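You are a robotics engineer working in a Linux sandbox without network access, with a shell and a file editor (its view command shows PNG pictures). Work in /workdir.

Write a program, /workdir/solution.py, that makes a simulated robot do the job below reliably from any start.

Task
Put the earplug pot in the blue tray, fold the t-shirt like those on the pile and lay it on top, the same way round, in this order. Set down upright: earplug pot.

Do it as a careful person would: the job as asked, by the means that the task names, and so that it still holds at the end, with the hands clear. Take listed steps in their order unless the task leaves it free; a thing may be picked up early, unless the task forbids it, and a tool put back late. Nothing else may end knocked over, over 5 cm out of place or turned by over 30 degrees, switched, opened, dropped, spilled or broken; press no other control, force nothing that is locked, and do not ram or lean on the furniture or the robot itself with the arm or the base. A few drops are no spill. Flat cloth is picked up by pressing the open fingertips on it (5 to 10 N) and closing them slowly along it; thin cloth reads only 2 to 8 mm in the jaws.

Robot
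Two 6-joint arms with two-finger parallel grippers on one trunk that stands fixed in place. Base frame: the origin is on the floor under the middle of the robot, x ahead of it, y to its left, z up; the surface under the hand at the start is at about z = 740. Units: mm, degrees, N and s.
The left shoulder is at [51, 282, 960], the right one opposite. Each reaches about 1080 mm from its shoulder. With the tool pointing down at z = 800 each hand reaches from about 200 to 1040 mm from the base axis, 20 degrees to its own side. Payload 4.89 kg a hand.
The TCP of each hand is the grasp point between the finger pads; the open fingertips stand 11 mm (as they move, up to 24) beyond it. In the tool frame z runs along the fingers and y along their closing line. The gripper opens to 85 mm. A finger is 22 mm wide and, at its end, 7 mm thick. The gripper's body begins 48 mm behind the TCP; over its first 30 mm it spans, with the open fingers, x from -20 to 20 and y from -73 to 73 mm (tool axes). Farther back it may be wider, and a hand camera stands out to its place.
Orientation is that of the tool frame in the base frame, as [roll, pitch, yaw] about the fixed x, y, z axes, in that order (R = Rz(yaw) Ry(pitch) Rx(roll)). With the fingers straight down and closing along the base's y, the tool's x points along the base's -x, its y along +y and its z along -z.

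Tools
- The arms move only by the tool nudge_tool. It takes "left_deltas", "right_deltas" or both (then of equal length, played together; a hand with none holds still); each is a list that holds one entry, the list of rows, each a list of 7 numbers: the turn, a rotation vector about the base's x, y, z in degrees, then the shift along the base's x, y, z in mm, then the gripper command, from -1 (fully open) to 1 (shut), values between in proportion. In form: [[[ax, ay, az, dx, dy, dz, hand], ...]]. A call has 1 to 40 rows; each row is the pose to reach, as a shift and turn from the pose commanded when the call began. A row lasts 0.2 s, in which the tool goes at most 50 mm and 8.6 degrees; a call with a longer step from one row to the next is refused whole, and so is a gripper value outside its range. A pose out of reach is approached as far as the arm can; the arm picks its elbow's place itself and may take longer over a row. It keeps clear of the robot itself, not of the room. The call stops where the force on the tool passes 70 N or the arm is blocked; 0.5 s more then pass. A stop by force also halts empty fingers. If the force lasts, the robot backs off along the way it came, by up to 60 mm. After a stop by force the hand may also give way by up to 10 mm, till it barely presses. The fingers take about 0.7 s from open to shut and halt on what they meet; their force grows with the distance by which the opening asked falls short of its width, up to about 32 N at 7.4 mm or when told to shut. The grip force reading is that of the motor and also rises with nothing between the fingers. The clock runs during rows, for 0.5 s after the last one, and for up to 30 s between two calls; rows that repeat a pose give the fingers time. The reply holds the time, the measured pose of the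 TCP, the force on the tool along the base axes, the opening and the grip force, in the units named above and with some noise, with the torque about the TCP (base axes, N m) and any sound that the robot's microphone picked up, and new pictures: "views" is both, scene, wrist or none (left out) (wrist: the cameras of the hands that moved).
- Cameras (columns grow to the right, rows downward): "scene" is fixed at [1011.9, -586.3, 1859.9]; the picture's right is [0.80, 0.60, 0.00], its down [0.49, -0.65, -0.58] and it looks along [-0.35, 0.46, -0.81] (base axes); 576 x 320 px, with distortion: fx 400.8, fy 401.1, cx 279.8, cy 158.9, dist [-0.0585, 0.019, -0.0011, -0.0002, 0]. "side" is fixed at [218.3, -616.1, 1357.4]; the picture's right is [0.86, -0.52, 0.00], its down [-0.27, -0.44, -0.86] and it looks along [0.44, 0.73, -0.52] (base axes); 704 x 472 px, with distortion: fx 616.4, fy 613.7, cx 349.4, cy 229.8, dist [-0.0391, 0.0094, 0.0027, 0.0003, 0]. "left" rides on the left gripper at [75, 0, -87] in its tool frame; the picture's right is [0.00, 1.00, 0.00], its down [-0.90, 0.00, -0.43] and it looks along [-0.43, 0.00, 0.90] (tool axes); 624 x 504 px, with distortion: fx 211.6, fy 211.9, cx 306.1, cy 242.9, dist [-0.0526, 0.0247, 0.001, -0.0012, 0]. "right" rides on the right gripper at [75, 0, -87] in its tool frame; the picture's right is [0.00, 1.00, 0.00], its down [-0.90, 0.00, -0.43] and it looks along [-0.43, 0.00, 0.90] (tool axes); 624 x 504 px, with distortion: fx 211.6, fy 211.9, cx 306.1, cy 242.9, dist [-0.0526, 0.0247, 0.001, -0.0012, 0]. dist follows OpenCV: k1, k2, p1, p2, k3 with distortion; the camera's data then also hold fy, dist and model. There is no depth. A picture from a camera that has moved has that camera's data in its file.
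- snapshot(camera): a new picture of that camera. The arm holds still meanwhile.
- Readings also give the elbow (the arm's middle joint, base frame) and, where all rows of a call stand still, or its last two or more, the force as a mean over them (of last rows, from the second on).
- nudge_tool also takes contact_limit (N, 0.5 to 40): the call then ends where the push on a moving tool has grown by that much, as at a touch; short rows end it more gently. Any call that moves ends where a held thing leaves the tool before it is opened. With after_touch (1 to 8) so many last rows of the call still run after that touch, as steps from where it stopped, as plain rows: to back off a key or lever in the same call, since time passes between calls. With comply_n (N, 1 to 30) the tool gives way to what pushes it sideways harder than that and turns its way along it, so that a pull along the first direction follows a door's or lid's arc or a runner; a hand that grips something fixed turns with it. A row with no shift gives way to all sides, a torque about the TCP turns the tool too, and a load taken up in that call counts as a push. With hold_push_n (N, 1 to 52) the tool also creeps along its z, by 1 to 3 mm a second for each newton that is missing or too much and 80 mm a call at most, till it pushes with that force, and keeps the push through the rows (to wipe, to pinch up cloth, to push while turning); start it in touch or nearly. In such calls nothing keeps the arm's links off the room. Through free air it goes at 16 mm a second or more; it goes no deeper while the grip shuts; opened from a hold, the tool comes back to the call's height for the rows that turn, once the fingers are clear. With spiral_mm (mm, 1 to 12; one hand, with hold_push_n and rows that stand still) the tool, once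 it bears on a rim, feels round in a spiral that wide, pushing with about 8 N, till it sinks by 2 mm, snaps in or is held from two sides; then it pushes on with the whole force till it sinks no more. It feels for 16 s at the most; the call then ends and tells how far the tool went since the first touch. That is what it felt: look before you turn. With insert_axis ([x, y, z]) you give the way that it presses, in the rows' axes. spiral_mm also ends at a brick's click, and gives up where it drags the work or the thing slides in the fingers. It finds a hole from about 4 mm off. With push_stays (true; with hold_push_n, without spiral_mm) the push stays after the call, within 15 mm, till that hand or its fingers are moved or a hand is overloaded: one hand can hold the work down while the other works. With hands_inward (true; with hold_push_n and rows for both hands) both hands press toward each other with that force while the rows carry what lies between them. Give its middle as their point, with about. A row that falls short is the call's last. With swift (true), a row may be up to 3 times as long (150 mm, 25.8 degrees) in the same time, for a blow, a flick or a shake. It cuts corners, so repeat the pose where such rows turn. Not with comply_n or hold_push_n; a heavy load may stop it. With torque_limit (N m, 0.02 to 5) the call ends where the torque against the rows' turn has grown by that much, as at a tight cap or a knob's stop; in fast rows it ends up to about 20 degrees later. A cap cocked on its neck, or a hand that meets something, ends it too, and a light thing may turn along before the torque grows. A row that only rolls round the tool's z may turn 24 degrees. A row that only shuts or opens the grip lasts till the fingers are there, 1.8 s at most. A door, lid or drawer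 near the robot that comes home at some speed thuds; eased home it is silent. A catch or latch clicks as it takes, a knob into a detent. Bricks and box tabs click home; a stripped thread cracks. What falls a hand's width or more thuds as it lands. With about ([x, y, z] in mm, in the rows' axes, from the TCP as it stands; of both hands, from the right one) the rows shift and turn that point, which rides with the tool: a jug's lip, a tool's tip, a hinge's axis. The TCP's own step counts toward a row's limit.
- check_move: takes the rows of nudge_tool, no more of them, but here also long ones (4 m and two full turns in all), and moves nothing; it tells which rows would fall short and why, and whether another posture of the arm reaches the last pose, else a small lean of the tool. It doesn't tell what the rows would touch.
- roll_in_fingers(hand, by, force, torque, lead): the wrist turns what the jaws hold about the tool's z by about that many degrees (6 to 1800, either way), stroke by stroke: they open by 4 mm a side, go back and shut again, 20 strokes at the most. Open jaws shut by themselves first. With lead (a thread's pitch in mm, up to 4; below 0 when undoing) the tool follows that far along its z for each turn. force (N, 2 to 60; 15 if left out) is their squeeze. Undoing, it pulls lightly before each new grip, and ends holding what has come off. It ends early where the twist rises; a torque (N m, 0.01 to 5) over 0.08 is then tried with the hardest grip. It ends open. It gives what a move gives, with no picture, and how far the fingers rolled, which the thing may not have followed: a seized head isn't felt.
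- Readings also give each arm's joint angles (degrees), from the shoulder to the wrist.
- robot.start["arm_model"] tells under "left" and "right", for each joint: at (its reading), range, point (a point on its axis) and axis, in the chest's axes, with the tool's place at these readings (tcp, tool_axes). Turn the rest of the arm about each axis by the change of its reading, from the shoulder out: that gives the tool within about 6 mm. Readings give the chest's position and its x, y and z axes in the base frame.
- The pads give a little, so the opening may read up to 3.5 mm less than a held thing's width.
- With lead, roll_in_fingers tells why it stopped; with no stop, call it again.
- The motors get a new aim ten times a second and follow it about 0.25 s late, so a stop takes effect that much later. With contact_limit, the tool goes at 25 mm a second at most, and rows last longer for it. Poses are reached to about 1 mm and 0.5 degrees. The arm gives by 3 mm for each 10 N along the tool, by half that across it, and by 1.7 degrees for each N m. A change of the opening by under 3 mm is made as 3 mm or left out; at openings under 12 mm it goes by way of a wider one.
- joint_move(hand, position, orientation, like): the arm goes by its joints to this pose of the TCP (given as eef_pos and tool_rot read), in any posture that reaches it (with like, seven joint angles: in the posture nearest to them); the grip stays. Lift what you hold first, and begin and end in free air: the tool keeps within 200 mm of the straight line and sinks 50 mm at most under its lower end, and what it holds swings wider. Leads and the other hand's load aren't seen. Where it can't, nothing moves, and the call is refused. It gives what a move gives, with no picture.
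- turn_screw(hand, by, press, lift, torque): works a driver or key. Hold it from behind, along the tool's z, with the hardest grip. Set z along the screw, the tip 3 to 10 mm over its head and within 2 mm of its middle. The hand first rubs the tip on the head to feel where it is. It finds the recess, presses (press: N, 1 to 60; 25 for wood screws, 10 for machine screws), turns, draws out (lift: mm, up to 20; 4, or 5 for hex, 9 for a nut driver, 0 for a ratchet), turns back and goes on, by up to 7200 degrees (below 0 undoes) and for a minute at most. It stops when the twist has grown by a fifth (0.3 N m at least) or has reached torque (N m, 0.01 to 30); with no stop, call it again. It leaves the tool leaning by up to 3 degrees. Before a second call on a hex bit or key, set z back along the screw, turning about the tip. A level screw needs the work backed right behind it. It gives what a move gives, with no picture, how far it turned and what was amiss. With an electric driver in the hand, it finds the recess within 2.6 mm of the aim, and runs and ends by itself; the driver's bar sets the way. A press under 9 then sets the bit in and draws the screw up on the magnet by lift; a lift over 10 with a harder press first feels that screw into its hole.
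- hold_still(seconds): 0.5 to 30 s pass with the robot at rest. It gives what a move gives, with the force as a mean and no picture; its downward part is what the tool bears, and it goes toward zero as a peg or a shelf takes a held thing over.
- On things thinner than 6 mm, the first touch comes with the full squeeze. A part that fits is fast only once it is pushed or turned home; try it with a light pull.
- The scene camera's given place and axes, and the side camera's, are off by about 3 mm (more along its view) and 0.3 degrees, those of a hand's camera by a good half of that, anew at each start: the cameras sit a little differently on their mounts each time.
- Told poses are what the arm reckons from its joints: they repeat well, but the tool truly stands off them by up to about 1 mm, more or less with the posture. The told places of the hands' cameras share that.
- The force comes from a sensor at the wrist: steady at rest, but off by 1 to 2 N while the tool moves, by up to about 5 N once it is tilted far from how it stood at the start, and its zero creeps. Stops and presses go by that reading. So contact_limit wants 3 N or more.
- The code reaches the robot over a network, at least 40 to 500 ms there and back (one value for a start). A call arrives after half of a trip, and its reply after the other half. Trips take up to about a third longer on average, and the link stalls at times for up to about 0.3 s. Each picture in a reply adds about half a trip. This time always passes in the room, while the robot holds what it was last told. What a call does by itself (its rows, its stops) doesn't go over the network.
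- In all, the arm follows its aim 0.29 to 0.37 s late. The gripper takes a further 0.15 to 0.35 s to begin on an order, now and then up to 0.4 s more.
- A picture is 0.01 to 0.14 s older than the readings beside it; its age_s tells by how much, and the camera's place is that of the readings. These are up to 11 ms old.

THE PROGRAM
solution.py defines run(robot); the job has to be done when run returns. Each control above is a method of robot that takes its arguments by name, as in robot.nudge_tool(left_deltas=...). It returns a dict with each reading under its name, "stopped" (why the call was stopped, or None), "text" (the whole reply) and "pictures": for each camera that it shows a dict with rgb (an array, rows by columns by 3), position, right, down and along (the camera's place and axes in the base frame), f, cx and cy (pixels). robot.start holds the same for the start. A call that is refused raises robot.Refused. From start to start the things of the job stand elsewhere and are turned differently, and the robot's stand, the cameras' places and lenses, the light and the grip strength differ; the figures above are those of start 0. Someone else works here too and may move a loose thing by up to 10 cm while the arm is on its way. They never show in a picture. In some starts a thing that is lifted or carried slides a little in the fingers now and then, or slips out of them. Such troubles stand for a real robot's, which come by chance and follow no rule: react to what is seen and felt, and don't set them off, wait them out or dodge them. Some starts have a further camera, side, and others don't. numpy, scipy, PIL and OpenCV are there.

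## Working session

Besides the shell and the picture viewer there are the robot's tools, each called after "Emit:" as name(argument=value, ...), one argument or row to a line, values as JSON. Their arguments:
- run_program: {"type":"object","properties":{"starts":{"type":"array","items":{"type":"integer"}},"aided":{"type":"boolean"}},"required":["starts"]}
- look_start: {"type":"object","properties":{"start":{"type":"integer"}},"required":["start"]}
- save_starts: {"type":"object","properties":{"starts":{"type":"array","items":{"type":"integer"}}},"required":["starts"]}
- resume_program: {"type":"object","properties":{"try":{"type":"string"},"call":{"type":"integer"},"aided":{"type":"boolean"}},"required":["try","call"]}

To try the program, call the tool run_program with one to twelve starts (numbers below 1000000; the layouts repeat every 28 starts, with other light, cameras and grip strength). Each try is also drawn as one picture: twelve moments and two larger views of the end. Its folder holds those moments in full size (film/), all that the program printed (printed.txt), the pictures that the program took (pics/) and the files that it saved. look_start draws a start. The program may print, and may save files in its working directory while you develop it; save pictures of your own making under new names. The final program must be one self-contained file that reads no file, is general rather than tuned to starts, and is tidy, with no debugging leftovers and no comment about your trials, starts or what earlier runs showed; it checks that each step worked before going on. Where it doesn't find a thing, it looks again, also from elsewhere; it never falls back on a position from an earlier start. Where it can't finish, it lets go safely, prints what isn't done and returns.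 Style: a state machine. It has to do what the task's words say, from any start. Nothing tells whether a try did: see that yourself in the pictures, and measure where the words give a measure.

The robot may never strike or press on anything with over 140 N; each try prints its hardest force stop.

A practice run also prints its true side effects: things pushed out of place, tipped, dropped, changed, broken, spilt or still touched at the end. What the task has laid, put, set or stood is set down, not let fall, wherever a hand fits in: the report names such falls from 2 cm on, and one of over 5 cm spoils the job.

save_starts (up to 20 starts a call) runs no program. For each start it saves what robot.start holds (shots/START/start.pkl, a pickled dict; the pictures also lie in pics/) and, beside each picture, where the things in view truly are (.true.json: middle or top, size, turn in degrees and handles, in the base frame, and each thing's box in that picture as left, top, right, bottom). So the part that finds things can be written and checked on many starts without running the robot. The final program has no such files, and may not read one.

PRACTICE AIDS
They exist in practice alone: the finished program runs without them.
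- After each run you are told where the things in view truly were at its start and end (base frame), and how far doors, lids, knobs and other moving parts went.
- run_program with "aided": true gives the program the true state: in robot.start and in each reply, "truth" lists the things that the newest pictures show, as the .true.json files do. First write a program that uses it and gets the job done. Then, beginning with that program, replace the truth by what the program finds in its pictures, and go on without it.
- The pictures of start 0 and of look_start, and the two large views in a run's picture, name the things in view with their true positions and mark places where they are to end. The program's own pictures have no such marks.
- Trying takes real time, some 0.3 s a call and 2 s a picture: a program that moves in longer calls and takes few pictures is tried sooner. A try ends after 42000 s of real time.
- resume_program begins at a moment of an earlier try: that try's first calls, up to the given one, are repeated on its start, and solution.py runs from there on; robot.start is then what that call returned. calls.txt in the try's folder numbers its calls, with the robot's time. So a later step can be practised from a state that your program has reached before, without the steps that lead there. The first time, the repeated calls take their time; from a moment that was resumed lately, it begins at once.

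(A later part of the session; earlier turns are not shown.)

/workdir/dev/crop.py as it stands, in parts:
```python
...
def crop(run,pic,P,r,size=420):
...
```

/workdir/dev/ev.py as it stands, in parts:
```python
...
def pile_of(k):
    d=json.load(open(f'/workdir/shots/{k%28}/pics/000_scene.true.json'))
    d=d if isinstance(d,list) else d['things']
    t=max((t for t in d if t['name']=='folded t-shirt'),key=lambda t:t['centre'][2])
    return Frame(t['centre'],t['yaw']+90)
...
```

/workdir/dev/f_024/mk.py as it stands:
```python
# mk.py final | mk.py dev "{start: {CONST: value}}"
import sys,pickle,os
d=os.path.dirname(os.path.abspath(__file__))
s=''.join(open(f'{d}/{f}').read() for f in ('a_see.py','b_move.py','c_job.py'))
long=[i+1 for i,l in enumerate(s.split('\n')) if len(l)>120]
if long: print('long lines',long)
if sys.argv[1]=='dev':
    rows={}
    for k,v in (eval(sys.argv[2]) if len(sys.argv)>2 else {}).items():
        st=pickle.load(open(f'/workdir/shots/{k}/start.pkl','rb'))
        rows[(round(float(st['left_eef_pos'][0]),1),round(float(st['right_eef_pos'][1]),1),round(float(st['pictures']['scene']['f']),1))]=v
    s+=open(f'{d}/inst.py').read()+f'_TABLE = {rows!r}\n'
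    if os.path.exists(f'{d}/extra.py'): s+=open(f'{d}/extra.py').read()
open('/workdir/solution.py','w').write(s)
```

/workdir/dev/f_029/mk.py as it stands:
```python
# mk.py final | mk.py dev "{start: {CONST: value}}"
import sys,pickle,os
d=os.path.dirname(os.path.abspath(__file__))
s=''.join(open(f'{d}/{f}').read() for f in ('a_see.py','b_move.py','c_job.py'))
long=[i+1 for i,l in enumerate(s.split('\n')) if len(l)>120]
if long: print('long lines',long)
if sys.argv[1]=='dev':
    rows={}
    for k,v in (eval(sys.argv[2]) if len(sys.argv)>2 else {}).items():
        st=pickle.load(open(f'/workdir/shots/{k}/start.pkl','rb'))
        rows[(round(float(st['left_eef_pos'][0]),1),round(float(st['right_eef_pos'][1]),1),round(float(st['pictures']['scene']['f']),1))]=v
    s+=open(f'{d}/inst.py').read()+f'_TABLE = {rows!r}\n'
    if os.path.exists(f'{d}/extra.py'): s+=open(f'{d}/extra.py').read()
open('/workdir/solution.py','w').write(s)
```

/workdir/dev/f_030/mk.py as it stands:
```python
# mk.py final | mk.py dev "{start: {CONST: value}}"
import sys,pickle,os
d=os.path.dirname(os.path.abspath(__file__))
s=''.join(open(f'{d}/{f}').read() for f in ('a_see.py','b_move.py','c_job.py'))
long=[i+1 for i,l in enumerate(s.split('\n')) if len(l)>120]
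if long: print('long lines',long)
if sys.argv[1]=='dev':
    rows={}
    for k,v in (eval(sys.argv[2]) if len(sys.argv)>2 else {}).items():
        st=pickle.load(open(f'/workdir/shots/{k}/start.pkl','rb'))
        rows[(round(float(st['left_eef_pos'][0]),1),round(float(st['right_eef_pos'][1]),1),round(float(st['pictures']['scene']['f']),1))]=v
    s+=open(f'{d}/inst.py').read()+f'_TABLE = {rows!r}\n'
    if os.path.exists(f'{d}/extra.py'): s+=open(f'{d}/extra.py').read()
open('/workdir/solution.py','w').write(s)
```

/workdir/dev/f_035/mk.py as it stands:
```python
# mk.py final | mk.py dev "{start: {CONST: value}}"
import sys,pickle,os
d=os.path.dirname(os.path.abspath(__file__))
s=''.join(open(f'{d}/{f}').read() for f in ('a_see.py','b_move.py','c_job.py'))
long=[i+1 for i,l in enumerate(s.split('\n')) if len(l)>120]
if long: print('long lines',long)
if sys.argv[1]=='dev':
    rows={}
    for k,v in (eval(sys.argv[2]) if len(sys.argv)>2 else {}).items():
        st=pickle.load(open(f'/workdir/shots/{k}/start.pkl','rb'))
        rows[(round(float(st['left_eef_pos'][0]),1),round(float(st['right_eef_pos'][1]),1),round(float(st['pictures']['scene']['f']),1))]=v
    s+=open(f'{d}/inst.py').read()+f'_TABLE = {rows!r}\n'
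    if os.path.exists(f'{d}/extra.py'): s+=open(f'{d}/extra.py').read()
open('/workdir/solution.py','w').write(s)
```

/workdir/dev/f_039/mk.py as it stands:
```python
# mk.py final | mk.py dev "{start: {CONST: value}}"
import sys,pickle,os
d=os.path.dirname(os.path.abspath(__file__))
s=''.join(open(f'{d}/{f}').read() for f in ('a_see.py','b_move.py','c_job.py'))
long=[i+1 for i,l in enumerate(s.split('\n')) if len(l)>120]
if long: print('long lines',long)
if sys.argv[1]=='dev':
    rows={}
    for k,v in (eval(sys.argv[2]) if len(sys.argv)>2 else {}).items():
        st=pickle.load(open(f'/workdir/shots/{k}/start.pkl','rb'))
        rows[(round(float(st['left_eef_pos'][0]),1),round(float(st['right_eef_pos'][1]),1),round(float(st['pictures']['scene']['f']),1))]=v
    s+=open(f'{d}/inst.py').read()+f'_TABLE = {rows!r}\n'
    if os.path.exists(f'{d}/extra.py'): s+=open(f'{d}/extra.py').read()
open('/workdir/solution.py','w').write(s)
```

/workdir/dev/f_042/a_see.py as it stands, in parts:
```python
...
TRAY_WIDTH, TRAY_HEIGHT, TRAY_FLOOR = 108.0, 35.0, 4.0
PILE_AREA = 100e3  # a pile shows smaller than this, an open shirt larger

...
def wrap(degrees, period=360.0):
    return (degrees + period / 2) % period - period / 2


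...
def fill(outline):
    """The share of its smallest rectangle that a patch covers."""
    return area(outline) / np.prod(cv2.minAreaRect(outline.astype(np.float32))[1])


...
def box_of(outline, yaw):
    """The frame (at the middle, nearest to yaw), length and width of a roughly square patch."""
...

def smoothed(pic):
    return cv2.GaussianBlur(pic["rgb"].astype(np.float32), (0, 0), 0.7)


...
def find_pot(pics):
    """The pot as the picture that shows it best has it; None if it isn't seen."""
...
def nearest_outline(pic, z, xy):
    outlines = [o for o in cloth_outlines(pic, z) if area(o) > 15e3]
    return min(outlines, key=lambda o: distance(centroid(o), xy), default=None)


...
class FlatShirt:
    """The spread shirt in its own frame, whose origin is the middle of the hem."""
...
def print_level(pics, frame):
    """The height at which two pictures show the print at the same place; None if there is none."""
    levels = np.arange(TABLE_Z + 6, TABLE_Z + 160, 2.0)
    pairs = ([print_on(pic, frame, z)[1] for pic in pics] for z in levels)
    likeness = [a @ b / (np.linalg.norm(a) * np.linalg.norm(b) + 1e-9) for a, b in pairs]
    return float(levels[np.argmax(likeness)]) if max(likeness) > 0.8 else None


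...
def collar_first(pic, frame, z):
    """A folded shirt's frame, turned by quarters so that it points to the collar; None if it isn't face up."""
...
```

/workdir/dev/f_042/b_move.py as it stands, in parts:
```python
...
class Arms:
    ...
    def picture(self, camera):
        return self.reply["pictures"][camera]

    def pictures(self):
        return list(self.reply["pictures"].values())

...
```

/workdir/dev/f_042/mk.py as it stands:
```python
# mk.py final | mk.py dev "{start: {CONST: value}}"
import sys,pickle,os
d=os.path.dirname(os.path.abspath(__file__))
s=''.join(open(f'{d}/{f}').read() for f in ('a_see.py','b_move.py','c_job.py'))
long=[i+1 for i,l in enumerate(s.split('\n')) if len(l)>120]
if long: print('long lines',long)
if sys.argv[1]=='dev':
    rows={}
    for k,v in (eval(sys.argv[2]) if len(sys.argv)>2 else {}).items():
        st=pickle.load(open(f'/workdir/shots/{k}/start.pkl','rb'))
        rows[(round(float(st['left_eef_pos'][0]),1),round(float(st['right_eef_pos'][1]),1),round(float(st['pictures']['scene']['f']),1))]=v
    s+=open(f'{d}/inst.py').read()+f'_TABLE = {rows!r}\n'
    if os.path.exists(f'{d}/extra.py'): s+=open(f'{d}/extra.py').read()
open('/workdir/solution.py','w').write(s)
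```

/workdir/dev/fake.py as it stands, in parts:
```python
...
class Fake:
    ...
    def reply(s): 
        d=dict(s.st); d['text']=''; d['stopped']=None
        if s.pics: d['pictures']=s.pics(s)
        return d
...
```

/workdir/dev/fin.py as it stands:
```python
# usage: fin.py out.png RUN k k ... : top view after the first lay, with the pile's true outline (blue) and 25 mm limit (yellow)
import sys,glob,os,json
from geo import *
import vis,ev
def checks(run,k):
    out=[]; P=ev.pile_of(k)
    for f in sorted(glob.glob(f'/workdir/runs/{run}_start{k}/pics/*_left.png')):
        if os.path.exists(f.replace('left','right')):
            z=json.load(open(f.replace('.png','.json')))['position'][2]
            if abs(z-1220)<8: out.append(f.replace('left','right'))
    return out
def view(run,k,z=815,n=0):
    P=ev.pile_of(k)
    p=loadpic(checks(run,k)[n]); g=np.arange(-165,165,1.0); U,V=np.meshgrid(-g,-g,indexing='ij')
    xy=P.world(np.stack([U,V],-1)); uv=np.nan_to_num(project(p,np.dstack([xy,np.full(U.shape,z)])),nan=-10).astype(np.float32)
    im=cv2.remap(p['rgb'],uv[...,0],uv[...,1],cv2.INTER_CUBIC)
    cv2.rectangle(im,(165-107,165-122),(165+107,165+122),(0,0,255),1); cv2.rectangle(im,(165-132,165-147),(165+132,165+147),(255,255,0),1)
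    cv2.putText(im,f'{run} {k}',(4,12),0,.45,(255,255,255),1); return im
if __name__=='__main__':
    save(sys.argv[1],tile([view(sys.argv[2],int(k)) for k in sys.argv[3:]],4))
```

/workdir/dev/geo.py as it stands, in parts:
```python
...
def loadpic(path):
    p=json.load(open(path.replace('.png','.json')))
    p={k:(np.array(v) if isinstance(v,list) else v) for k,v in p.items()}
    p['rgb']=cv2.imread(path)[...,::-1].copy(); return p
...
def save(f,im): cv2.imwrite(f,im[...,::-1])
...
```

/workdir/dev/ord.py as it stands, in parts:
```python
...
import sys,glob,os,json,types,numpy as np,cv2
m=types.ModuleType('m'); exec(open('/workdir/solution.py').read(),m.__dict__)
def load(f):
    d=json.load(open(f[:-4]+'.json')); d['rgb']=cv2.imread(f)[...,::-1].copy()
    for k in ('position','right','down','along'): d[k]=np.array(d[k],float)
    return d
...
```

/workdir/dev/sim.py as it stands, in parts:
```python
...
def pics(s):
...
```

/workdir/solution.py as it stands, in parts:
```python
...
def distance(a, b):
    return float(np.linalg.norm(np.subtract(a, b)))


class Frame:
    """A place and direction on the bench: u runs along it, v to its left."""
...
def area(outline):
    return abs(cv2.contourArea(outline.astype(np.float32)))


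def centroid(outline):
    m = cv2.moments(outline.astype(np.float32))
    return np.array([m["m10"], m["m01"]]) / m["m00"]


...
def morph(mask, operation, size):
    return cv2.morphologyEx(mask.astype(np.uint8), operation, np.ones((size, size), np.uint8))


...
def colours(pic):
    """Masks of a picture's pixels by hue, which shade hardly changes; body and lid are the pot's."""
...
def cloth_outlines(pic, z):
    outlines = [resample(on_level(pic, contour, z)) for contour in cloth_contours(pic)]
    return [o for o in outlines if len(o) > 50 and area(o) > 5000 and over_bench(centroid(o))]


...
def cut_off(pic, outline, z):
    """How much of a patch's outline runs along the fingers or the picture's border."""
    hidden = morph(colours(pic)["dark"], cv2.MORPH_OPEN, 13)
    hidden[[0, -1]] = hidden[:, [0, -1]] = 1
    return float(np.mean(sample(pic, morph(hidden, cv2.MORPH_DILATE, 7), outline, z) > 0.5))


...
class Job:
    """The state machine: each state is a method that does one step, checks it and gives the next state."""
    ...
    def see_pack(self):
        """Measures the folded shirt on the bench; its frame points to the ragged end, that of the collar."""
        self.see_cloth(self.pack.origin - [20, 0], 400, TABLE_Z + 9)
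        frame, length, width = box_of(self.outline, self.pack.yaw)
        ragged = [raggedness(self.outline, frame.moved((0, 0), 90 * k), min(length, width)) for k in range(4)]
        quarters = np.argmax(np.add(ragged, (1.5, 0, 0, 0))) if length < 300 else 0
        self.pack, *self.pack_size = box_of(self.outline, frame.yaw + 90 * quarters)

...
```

```bash
cd /workdir/dev; python - <<'E'
import fin,cv2,numpy as np,glob,os,types,json
from geo import *
m=types.ModuleType('m'); exec(open('/workdir/solution.py').read(),m.__dict__)
ims=[cv2.resize(fin.view(r,k)[20:310,30:300],None,fx=1.6,fy=1.6,interpolation=cv2.INTER_CUBIC) for r,k in (('042',278),('042',266),('043',254))]
d='/workdir/runs/044_start276'
for f in sorted(glob.glob(d+'/pics/*_left.png')):
    p=loadpic(f)
    if p['position'][2]<1100: continue
    O=[o for o in m.cloth_outlines(p,745) if m.area(o)>25e3 and m.distance(m.centroid(o),(619,-57))>170]
    print(os.path.basename(f)[:3],[(round(m.area(o)/1e3),round(m.cut_off(p,o,745),3)) for o in O],end=' ')
p=loadpic(d+'/pics/012_left.png'); a=p['rgb'].copy(); b=a.copy(); b[m.morph(m.colours(p)['dark'],cv2.MORPH_OPEN,13)>0]=(255,0,255)
row=np.hstack(ims); low=cv2.resize(np.hstack([a,b]),(row.shape[1],int(504*row.shape[1]/1248)))
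save('m1.png',np.vstack([row,low]))
E
```

```text
002 [(190, 0.304)] 003 [(187, 0.396)] 012 [(190, 0.271)] 013 [(184, 0.839)] 014 [(190, 0.996)] 015 [(190, 0.212)] 023 [(143, 0.358)] 024 [(139, 0.785)] 025 [(144, 0.464)] 026 [(142, 0.351)] 032 [(97, 0.488)] 033 [(95, 0.923)] 034 [(97, 0.819)] 035 [(96, 0.915)] 044 [(49, 0.972)] 045 [(49, 0.632)] 046 [(49, 0.469)] 047 [(48, 0.775)] 051 [(48, 0.409)] 052 [(48, 0.539)] 053 [(48, 1.0)] 054 [(49, 0.336)] 070 [] 
```

View /workdir/dev/m1.png

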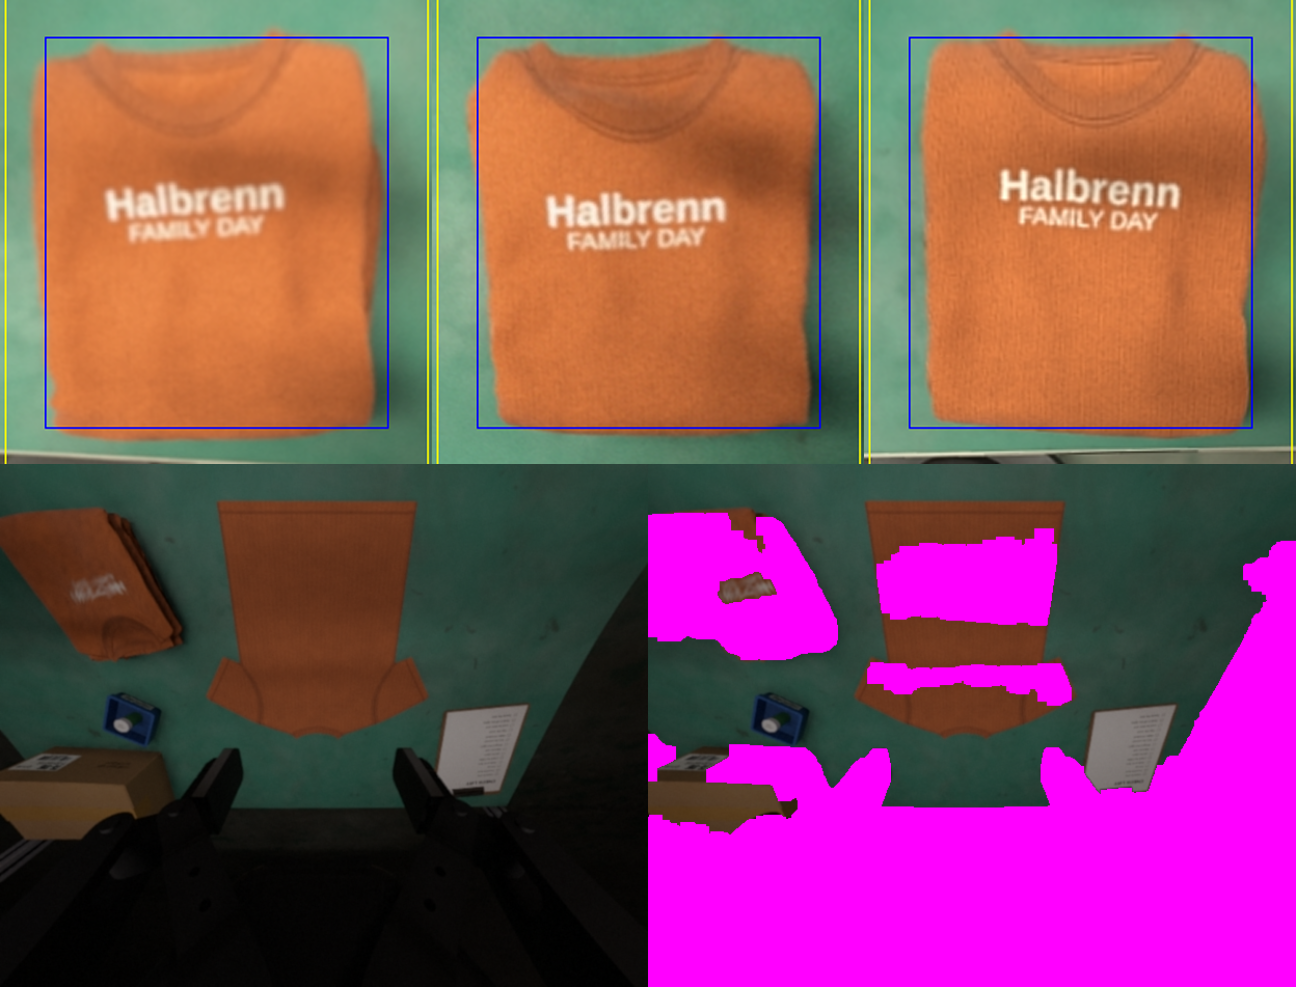

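```bash
cd /workdir/dev; cat > dim.py <<'E'
import glob,os,types,numpy as np,cv2
from geo import loadpic
m=types.ModuleType('m'); exec(open('/workdir/solution.py').read(),m.__dict__)
def level(p):
    r,g,b=cv2.split(p['rgb'].astype(np.float32)+1); k=(g>1.15*r+3)&(g>b+1)
    return float(np.median(g[k])) if k.sum()>500 else np.nan
R={c:[] for c in ('left','right','scene','side')}; seen=set()
for d in sorted(glob.glob('/workdir/runs/0[2-4]*_start*')):
    k=int(d.split('start')[1])
    if k in seen: continue
    for c in R:
        fs=sorted(glob.glob(f'{d}/pics/*_{c}.png'))
        if len(fs)>2 or (fs and c=='side'):
            seen.add(k); L=[level(loadpic(f)) for f in fs[:10]]; R[c].append((round(np.nanmin(L)),round(np.nanmedian(L)),os.path.basename(d)))
for c,v in R.items():
    v.sort(); print(c,len(v),np.percentile([x[1] for x in v],[0,5,25,50,75,95,100]).round(),v[:5])
E
python dim.py; cat t_all.py
```

```text
left 152 [ 64. 124. 136. 142. 153. 168. 204.] [(58, 64, '044_start276'), (101, 107, '035_start203'), (105, 114, '024_start22'), (106, 114, '022_start118'), (107, 112, '024_start17')]
right 152 [110. 122. 132. 140. 151. 166. 224.] [(92, 119, '042_start259'), (97, 117, '044_start277'), (103, 133, '030_start147'), (104, 110, '043_start264'), (104, 119, '021_start32')]
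scene 152 [ 98. 123. 135. 142. 151. 171. 191.] [(81, 98, '023_start84'), (98, 118, '037_start223'), (98, 146, '024_start21'), (100, 106, '036_start205'), (111, 116, '039_start251')]
side 152 [101. 126. 136. 144. 156. 172. 204.] [(101, 101, '021_start32'), (111, 111, '021_start30'), (117, 117, '040_start6'), (124, 124, '024_start19'), (124, 124, '024_start22')]
import glob,json,os,fake,numpy as np
from geo import load
m=fake.load(); n=0
for i in sorted(int(d) for d in os.listdir('/workdir/shots')):
    T={}
    for f in glob.glob(f'/workdir/shots/{i}/pics/*.true.json'):
        for t in json.load(open(f))['things']:
            if t['name']!='folded t-shirt' or t['centre'][2]>785: T[t['name']]=t
    P=load(i)['pictures']; c=np.array(T['folded t-shirt']['centre'][:2]); n+=1
    for pics in ([P[c] for c in ('scene','left','right')],list(P.values())):
        bad=[]; pl=m.find_piles(pics)
        if not pl: print(i,'none'); continue
        sp=pl[0][1]; e=np.linalg.norm(m.centroid(sp)-T['small t-shirt']['centre'][:2])
        if e>25: bad+=['shirt',round(e),round(m.area(sp)/1e3)]
        if np.linalg.norm(pl[0][0]-c)>45: bad+=['pile',[np.round(q[0]-c) for q in pl]]
        q=m.find_pot(pics)
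        if q is None or np.linalg.norm(q.xy-T['earplug pot']['centre'][:2])>14 or not q.stands: bad+=['pot',q and (np.round(q.xy-T['earplug pot']['centre'][:2]),q.tilt)]
        tr=m.find_tray(pics)
        if tr is None or np.linalg.norm(tr.origin-T['tray']['top'][:2])>12: bad+=['tray',tr and np.round(tr.origin-T['tray']['top'][:2])]
        if bad: print(i,len(pics),*bad)
print(n)
```

```bash
cd /workdir/dev; grep -n '"rgb"' f/*.py | cut -c1-170; cat f/extra_lay.py; ls /workdir/runs/044_start273/film; cat /workdir/runs/044_start273/calls.txt | awk '{printf "%s:%s ", $1,$2}'; echo; python - <<'E'
import glob,json,os
for f in sorted(glob.glob('/workdir/runs/044_start273/pics/*_left.json')):
    d=json.load(open(f)); print(os.path.basename(f)[:3],[round(x) for x in d['position']],end=' | ')
E
```

```text
f/a_see.py:202:    return cv2.GaussianBlur(pic["rgb"].astype(np.float32), (0, 0), 0.7)
f/a_see.py:293:        if low.min() < 0 or (high > pic["rgb"].shape[1::-1]).any():
f/a_see.py:460:    rgb = sample(pic, pic["rgb"], xy, z).reshape(*shape, 3)
f/a_see.py:487:    red = np.log(sample(pic, pic["rgb"][..., 0], xy, z) + 10).reshape(shape)

# ---- lay experiments ----
RESUME = None
def extents(job):
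    pile = job.pile
    for u, v in ((120, 110), (-120, -110)):
        way = Way(pile.world((u + 75, v)), job.pile_top + 260 - 87 - TIP, attitude(pile.yaw), OPEN)
        job.arms.travel({"right": way}, views="wrist"); pic = job.arms.picture("right")
        uv = pile.local(max(cloth_outlines(pic, 808), key=area))
        log("corner", uv.max(0) if u > 0 else uv.min(0))
_check = Job.check_pile
def check_pile(self):
    r = _check(self)
    with suppress(Exception): extents(self)
    return None if RESUME else r
Job.check_pile = check_pile
_run2 = run
def run(robot):
    if not RESUME: return _run2(robot)
    log("variant", {k: globals()[k] for k in "TUCK LAY_STRETCH".split()})
    job = Job(robot); T = RESUME
    job.pile, job.pile_top, job.tray, job.pack = Frame(*T["pile"]), 800.0, Frame(*T["tray"]), Frame(*T["pack"])
    job.pile_size, job.bench_from, job.eye = [236, 208], 300, np.array([570., 378])
    job.see_pack(); state = job.lift_pack
    for _ in range(8):
        if state: state = state()
00_0s.png
01_8s.png
02_24s.png
03_30s.png
04_44s.png
05_63s.png
06_73s.png
07_95s.png
08_99s.png
09_111s.png
10_136s.png
11_141s.png
1:2.0 2:4.0 3:7.8 4:8.9 5:11.9 6:14.5 7:16.8 8:17.9 9:20.8 10:23.9 11:26.8 12:30.0 13:33.4 14:36.9 15:41.4 16:44.5 17:48.4 18:51.7 19:55.3 20:59.8 21:62.9 22:66.5 23:69.9 24:72.6 25:75.4 26:80.0 27:83.5 28:88.4 29:95.3 30:96.6 31:99.5 32:104.0 33:107.9 34:110.6 35:115.2 36:119.1 37:124.6 38:126.3 39:129.6 40:130.9 41:132.8 42:136.1 43:137.6 44:141.1 
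000 [502, 169, 1106] | 002 [509, 215, 1260] | 003 [600, 520, 1189] | 012 [508, 214, 1260] | 018 [511, 212, 1261] | 024 [508, 208, 1260] | 027 [567, 362, 1061] | 032 [670, 215, 1140] | 036 [600, 121, 954] | 037 [614, 185, 1140] | 054 [509, 216, 1220] | 
```

```bash
cd /workdir/dev; cat > f/extra.py <<'E'

# ---- lay experiment from a saved moment ----
def run(robot):
    job = Job(robot)
    job.pile, job.pile_top, job.tray, job.pack = Frame((481, -140), 4), 800.0, Frame((751, -331), -73), Frame((634, 185), 184)
    job.pile_size, job.bench_from, job.eye = [236, 208], 300, np.array([509., 215])
    job.see_pack(); state = job.lift_pack
    for _ in range(4):
        state = state()
E
python f/mk.py dev; rm f/extra.py; python -c "import ast;ast.parse(open('/workdir/solution.py').read())"
```

```text
(no output)
```

Emit:
resume_program(
  try="044_start273",
  call=31,
  aided=true,
)

```text
start 273: the program ran to its end; ended at 142 s after 15 calls; force stops 0; side effects: none; picture: runs/045_start273/film.png
truly, at the start (base frame, mm): earplug pot middle [746.0, -154.0, 766.0], turned -100.0 degrees; tray top [751.0, -331.0, 744.0], turned -73.0 degrees; small t-shirt middle [582.0, 213.0, 742.0], its own corners (two of the hem, then the upper outer ends) [[321.0, 32.0, 742.0], [324.0, 397.0, 742.0], [711.0, 486.0, 743.0], [707.0, -63.0, 742.0]], the middle of its top edge [806.0, 211.0, 742.0], 100% lying open; blue tray middle [751.0, -331.0, 757.0], turned -73.0 degrees; folded t-shirt middle [481.0, -140.0, 792.0], turned -86.0 degrees; folded t-shirt middle [489.0, -131.0, 771.0], turned -85.0 degrees; folded t-shirt middle [484.0, -139.0, 750.0], turned -88.0 degrees; carton middle [1000.0, -400.0, 810.0], turned -94.0 degrees; pen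 pot middle [1050.0, -150.0, 789.0], turned -90.0 degrees
truly, at the end (base frame, mm): earplug pot middle [749.0, -331.0, 770.0], turned -102.0 degrees; tray top [751.0, -331.0, 744.0], turned -73.0 degrees; small t-shirt middle [478.0, -146.0, 814.0], its own corners (two of the hem, then the upper outer ends) [[567.0, -89.0, 809.0], [585.0, -190.0, 811.0], [519.0, -101.0, 815.0], [532.0, -196.0, 822.0]], the middle of its top edge [607.0, -139.0, 796.0], 28% lying open; folded t-shirt middle [481.0, -140.0, 792.0], turned -86.0 degrees; folded t-shirt middle [489.0, -131.0, 771.0], turned -85.0 degrees; folded t-shirt middle [484.0, -139.0, 750.0], turned -88.0 degrees; blue tray middle [751.0, -331.0, 757.0], turned -73.0 degrees
```

```bash
cd /workdir/dev; cp solution_042.py /workdir/solution.py; grep -E "^pack|hanging|final|carry" /workdir/runs/045_start273/log.txt | cut -c1-330; python - <<'E'
import fin,cv2,numpy as np,glob,os,crop
from geo import *
run='045_start273'; fs=sorted(glob.glob(f'/workdir/runs/{run}/pics/*.png')); print([os.path.basename(f)[:-4] for f in fs])
sc=[f for f in fs if 'scene' in f]; ims=[]
for f,c in zip(sc[-4:-1],((520,170,880),(620,-130,920),(481,-140,810))):
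    ims.append(cv2.resize(crop.crop(run,os.path.basename(f)[:-4],c,230,440),(450,300)))
a=cv2.resize(fin.view('045',273),(300,300)); save('m1.png',np.vstack([np.hstack(ims[:2]),np.hstack([ims[2],a,np.zeros((300,150,3),np.uint8)])]))
E
```

```text
pack [634.3, 185.4] -172.7 (240.7, 196.3) 0.91 ({cen: [644,187,752], cor: [[763,105,750],[739,295,748],[512,262,756],[535,90,745]], top: 779, own: [[520,201,744],[537,146,744],[597,212,754],[619,127,745]], nec: [521,174,742]})
  t=112.1 (959) lift_pack/carry: l [594,261,968] d[-1,0,-3] s537 F[-0.3,-1.0,-1.1] w7.6 g19.7 | r [613,106,968] d[0,1,-3] s674 F[1.5,1.0,-0.2] w7.6 g17.9  
hanging ({cen: [596,183,881], cor: [[619,84,980],[600,277,955],[526,269,788],[548,101,787]], top: 996, own: [[566,223,769],[587,139,771],[579,222,833],[622,129,836]], nec: [607,184,746]})
  t=116.7 (1026) lay_pack/carry: l [609,-52,1039] d[-1,-1,0] s667 F[0.1,-1.7,-0.8] w7.6 g19.7 | r [625,-212,1039] d[0,0,0] s574 F[0.3,2.4,0.0] w7.6 g17.4  
hanging ({cen: [613,-132,951], cor: [[628,-235,1052],[617,-36,1027],[553,-42,854],[568,-212,855]], top: 1066, own: [[592,-88,837],[609,-178,841],[600,-92,904],[636,-188,908]], nec: [630,-132,817]})
  t=120.8 (1112) lay_pack/carry: l [388,-71,825] d[0,0,1] s399 F[1.0,-2.9,-1.5] w7.6 g18.6 | r [403,-233,823] d[0,0,-1] s182 F[0.8,1.7,0.0] w7.2 g17.7  
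hanging ({cen: [479,-145,817], cor: [[608,-233,806],[601,-44,807],[383,-53,831],[401,-255,837]], top: 848, own: [[567,-89,810],[584,-189,812],[519,-101,816],[531,-196,823]], nec: [607,-138,795]})
final [[-0.2, 3.8], [10.2, 0.9]] [21.3, -0.5] -2.5 True ({cen: [478,-146,814], cor: [[608,-234,805],[600,-45,807],[359,-64,820],[378,-251,820]], top: 833, own: [[567,-89,809],[585,-190,811],[519,-101,815],[532,-196,822]], nec: [607,-139,796]})
['045_left', '045_right', '045_scene', '046_left', '046_right', '046_scene', '047_scene', '049_scene', '050_left', '050_right', '050_scene', '051_scene', '061_left', '061_right', '061_scene', '062_side']
```

View /workdir/dev/m1.png

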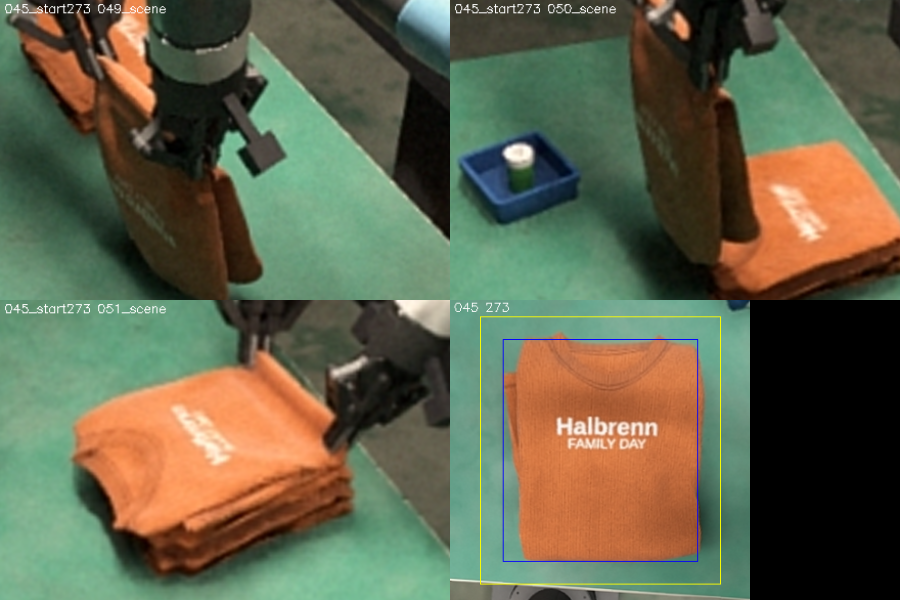

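```bash
cd /workdir/dev; python - <<'E'
p='f/a_see.py'; s=open(p).read()
old='def smoothed(pic):\n'
new='''def brightened(pic):
    """The picture as it is or, if the bench shows dim in it, with the gain that makes up for that."""
    red, green, blue = cv2.split(pic["rgb"].astype(np.float32))
    bench = green[(green > 1.15 * red + 2) & (green > blue + 1)]
    if bench.size < 0.1 * green.size or np.median(bench) > DIM:
        return pic
    return dict(pic, rgb=cv2.convertScaleAbs(pic["rgb"], alpha=WELL_LIT / float(np.median(bench))))


def smoothed(pic):
'''
assert s.count(old)==1; s=s.replace(old,new)
old='PILE_AREA = 100e3'
new='DIM, WELL_LIT = 90.0, 130.0  # the green of the bench in a dim picture and in a well lit one\nPILE_AREA = 100e3'
s=s.replace(old,new); open(p,'w').write(s)
p='f/b_move.py'; s=open(p).read()
s=s.replace('return self.reply["pictures"][camera]','return brightened(self.reply["pictures"][camera])').replace('return list(self.reply["pictures"].values())','return [self.picture(camera) for camera in self.reply["pictures"]]')
open(p,'w').write(s)
E
cat > t_dim.py <<'E'
import glob,os,types,json,numpy as np,cv2,ev
from multiprocessing import Pool
from geo import loadpic
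src=''.join(open(f'/workdir/dev/f/{f}').read() for f in ('a_see.py','b_move.py','c_job.py'))
m=types.ModuleType('m'); exec(src,m.__dict__)
def dim(p,level):
    r,g,b=cv2.split(p['rgb'].astype(np.float32)); k=(g>1.15*r+2)&(g>b+1); f=level/np.median(g[k])
    return dict(p,rgb=np.clip(p['rgb']*f+np.random.default_rng(0).normal(0,1.2,p['rgb'].shape),0,255).round().astype(np.uint8))
def one(d):
    k=int(d.split('start')[1]); P=ev.pile_of(k); P=m.Frame(P.origin,P.yaw); out=[]
    R=sorted(glob.glob(d+'/pics/*_right.png')); pics=[loadpic(f) for f in R[1:5]]; shirt=loadpic(d+'/pics/002_left.png')
    ref=[m.find_pot([p]) for p in pics[2:]]; refs=m.FlatShirt(max(m.cloth_outlines(shirt,742.5),key=m.area))
    for level in (64,45):
      for fix in (lambda p:p,m.brightened):
        q=[fix(dim(p,level)) for p in pics]; lv=m.print_level(q[:2],P); fr=m.collar_first(q[1],P,798)
        o=m.nearest_outline(q[1],786,P.origin)
        pile=lv is not None and abs(lv-798)<7 and fr is not None and abs(m.wrap(fr.yaw-P.yaw))<10 and o is not None and m.fill(o)>.85 and m.distance(m.box_of(o,P.yaw)[0].origin,P.origin)<8
        pots=[m.find_pot([p]) for p in q[2:]]; pot=all(a is not None and a.stands and m.distance(a.xy,b.xy)<4 for a,b in zip(pots,ref))
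        O=m.cloth_outlines(fix(dim(shirt,level)),742.5)
        try: s=m.FlatShirt(max(O,key=m.area)); sh=m.distance(s.frame.origin,refs.frame.origin)<3 and abs(s.half_width-refs.half_width)<2.5
        except Exception: sh=False
        out+=[pile,pot,sh]
    touched=[os.path.basename(f)[:-4] for f in sorted(glob.glob(d+'/pics/*.png')) for p in [loadpic(f)] if m.brightened(p) is not p]
    return k,out,touched
if __name__=='__main__':
    res=Pool(4).map(one,[d for r in ('042','043','044') for d in sorted(glob.glob(f'/workdir/runs/{r}_start*'))])
    print('of',len(res),'(pile,pot,shirt) ok: level 64 raw, 64 fixed, 45 raw, 45 fixed'); print(np.array([r[1] for r in res]).sum(0).reshape(4,3))
    print([(k,len(t),t[:3]) for k,_,t in res if t])
E
time python t_dim.py
```

```text
of 28 (pile,pot,shirt) ok: level 64 raw, 64 fixed, 45 raw, 45 fixed
[[27 28 28]
 [27 28 28]
 [ 2 23 27]
 [27 28 28]]
[(276, 25, ['000_left', '002_left', '003_left'])]
real	0m28.673s
user	0m53.107s
sys	0m2.574s
```

```bash
cd /workdir/dev; python - <<'E'
import glob,numpy as np,ev
from t_dim import m,loadpic,dim
for d in [d for r in ('042','043','044') for d in sorted(glob.glob(f'/workdir/runs/{r}_start*'))]:
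    k=int(d.split('start')[1]); P=ev.pile_of(k); P=m.Frame(P.origin,P.yaw)
    R=sorted(glob.glob(d+'/pics/*_right.png')); raw=[loadpic(f) for f in R[1:3]]
    for name,q in (('as taken',raw),('dimmed+gain',[m.brightened(dim(p,64)) for p in raw])):
        lv=m.print_level(q,P); fr=m.collar_first(q[1],P,798); o=m.nearest_outline(q[1],786,P.origin)
        row=(lv,fr and round(m.wrap(fr.yaw-P.yaw)),round(m.fill(o),2),round(m.distance(m.box_of(o,P.yaw)[0].origin,P.origin),1))
        if not(lv and abs(lv-798)<7 and abs(row[1])<10 and row[2]>.85 and row[3]<8): print(k,name,row)
E
ls f/extra.py 2>/dev/null; python f/mk.py final; for s in 1 2 3; do python sim2.py 6 $s 2>&1 | tail -2; done; cp /workdir/solution.py solution_046.py; rm -rf f_046; cp -r f f_046; diff solution_042.py solution_046.py; python -m pyflakes /workdir/solution.py 2>&1 | head; grep -nE "open\(|print\(|truth|import " /workdir/solution.py
```

```text
267 as taken (790.0, 0, np.float64(0.91), 3.8)
267 dimmed+gain (790.0, 0, np.float64(0.91), 3.8)
1 hem [439. 338.] 1 pile [ 521. -149.] -3 Done.
2 hem [413. 356.] 3 pile [ 576. -210.] -3 Done.
3 hem [474. 295.] 2 pile [ 619. -262.] 2 Done.
32a33
> DIM, WELL_LIT = 90.0, 130.0  # the green of the bench in a dim picture and in a well lit one
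200a202,210
> def brightened(pic):
>     """The picture as it is or, if the bench shows dim in it, with the gain that makes up for that."""
>     red, green, blue = cv2.split(pic["rgb"].astype(np.float32))
>     bench = green[(green > 1.15 * red + 2) & (green > blue + 1)]
>     if bench.size < 0.1 * green.size or np.median(bench) > DIM:
>         return pic
>     return dict(pic, rgb=cv2.convertScaleAbs(pic["rgb"], alpha=WELL_LIT / float(np.median(bench))))
> 
> 
615c625
<         return self.reply["pictures"][camera]
---
>         return brightened(self.reply["pictures"][camera])
618c628
<         return list(self.reply["pictures"].values())
---
>         return [self.picture(camera) for camera in self.reply["pictures"]]
python3.13: No module named pyflakes
10:from collections import Counter
11:from contextlib import suppress
13:import cv2
14:import numpy as np
15:from scipy.spatial import cKDTree
16:from scipy.spatial.transform import Rotation
1276:        print("Stopped:", why)
1280:    print("Not done: " + "; ".join(undone) + "." if undone else "Done.")
```

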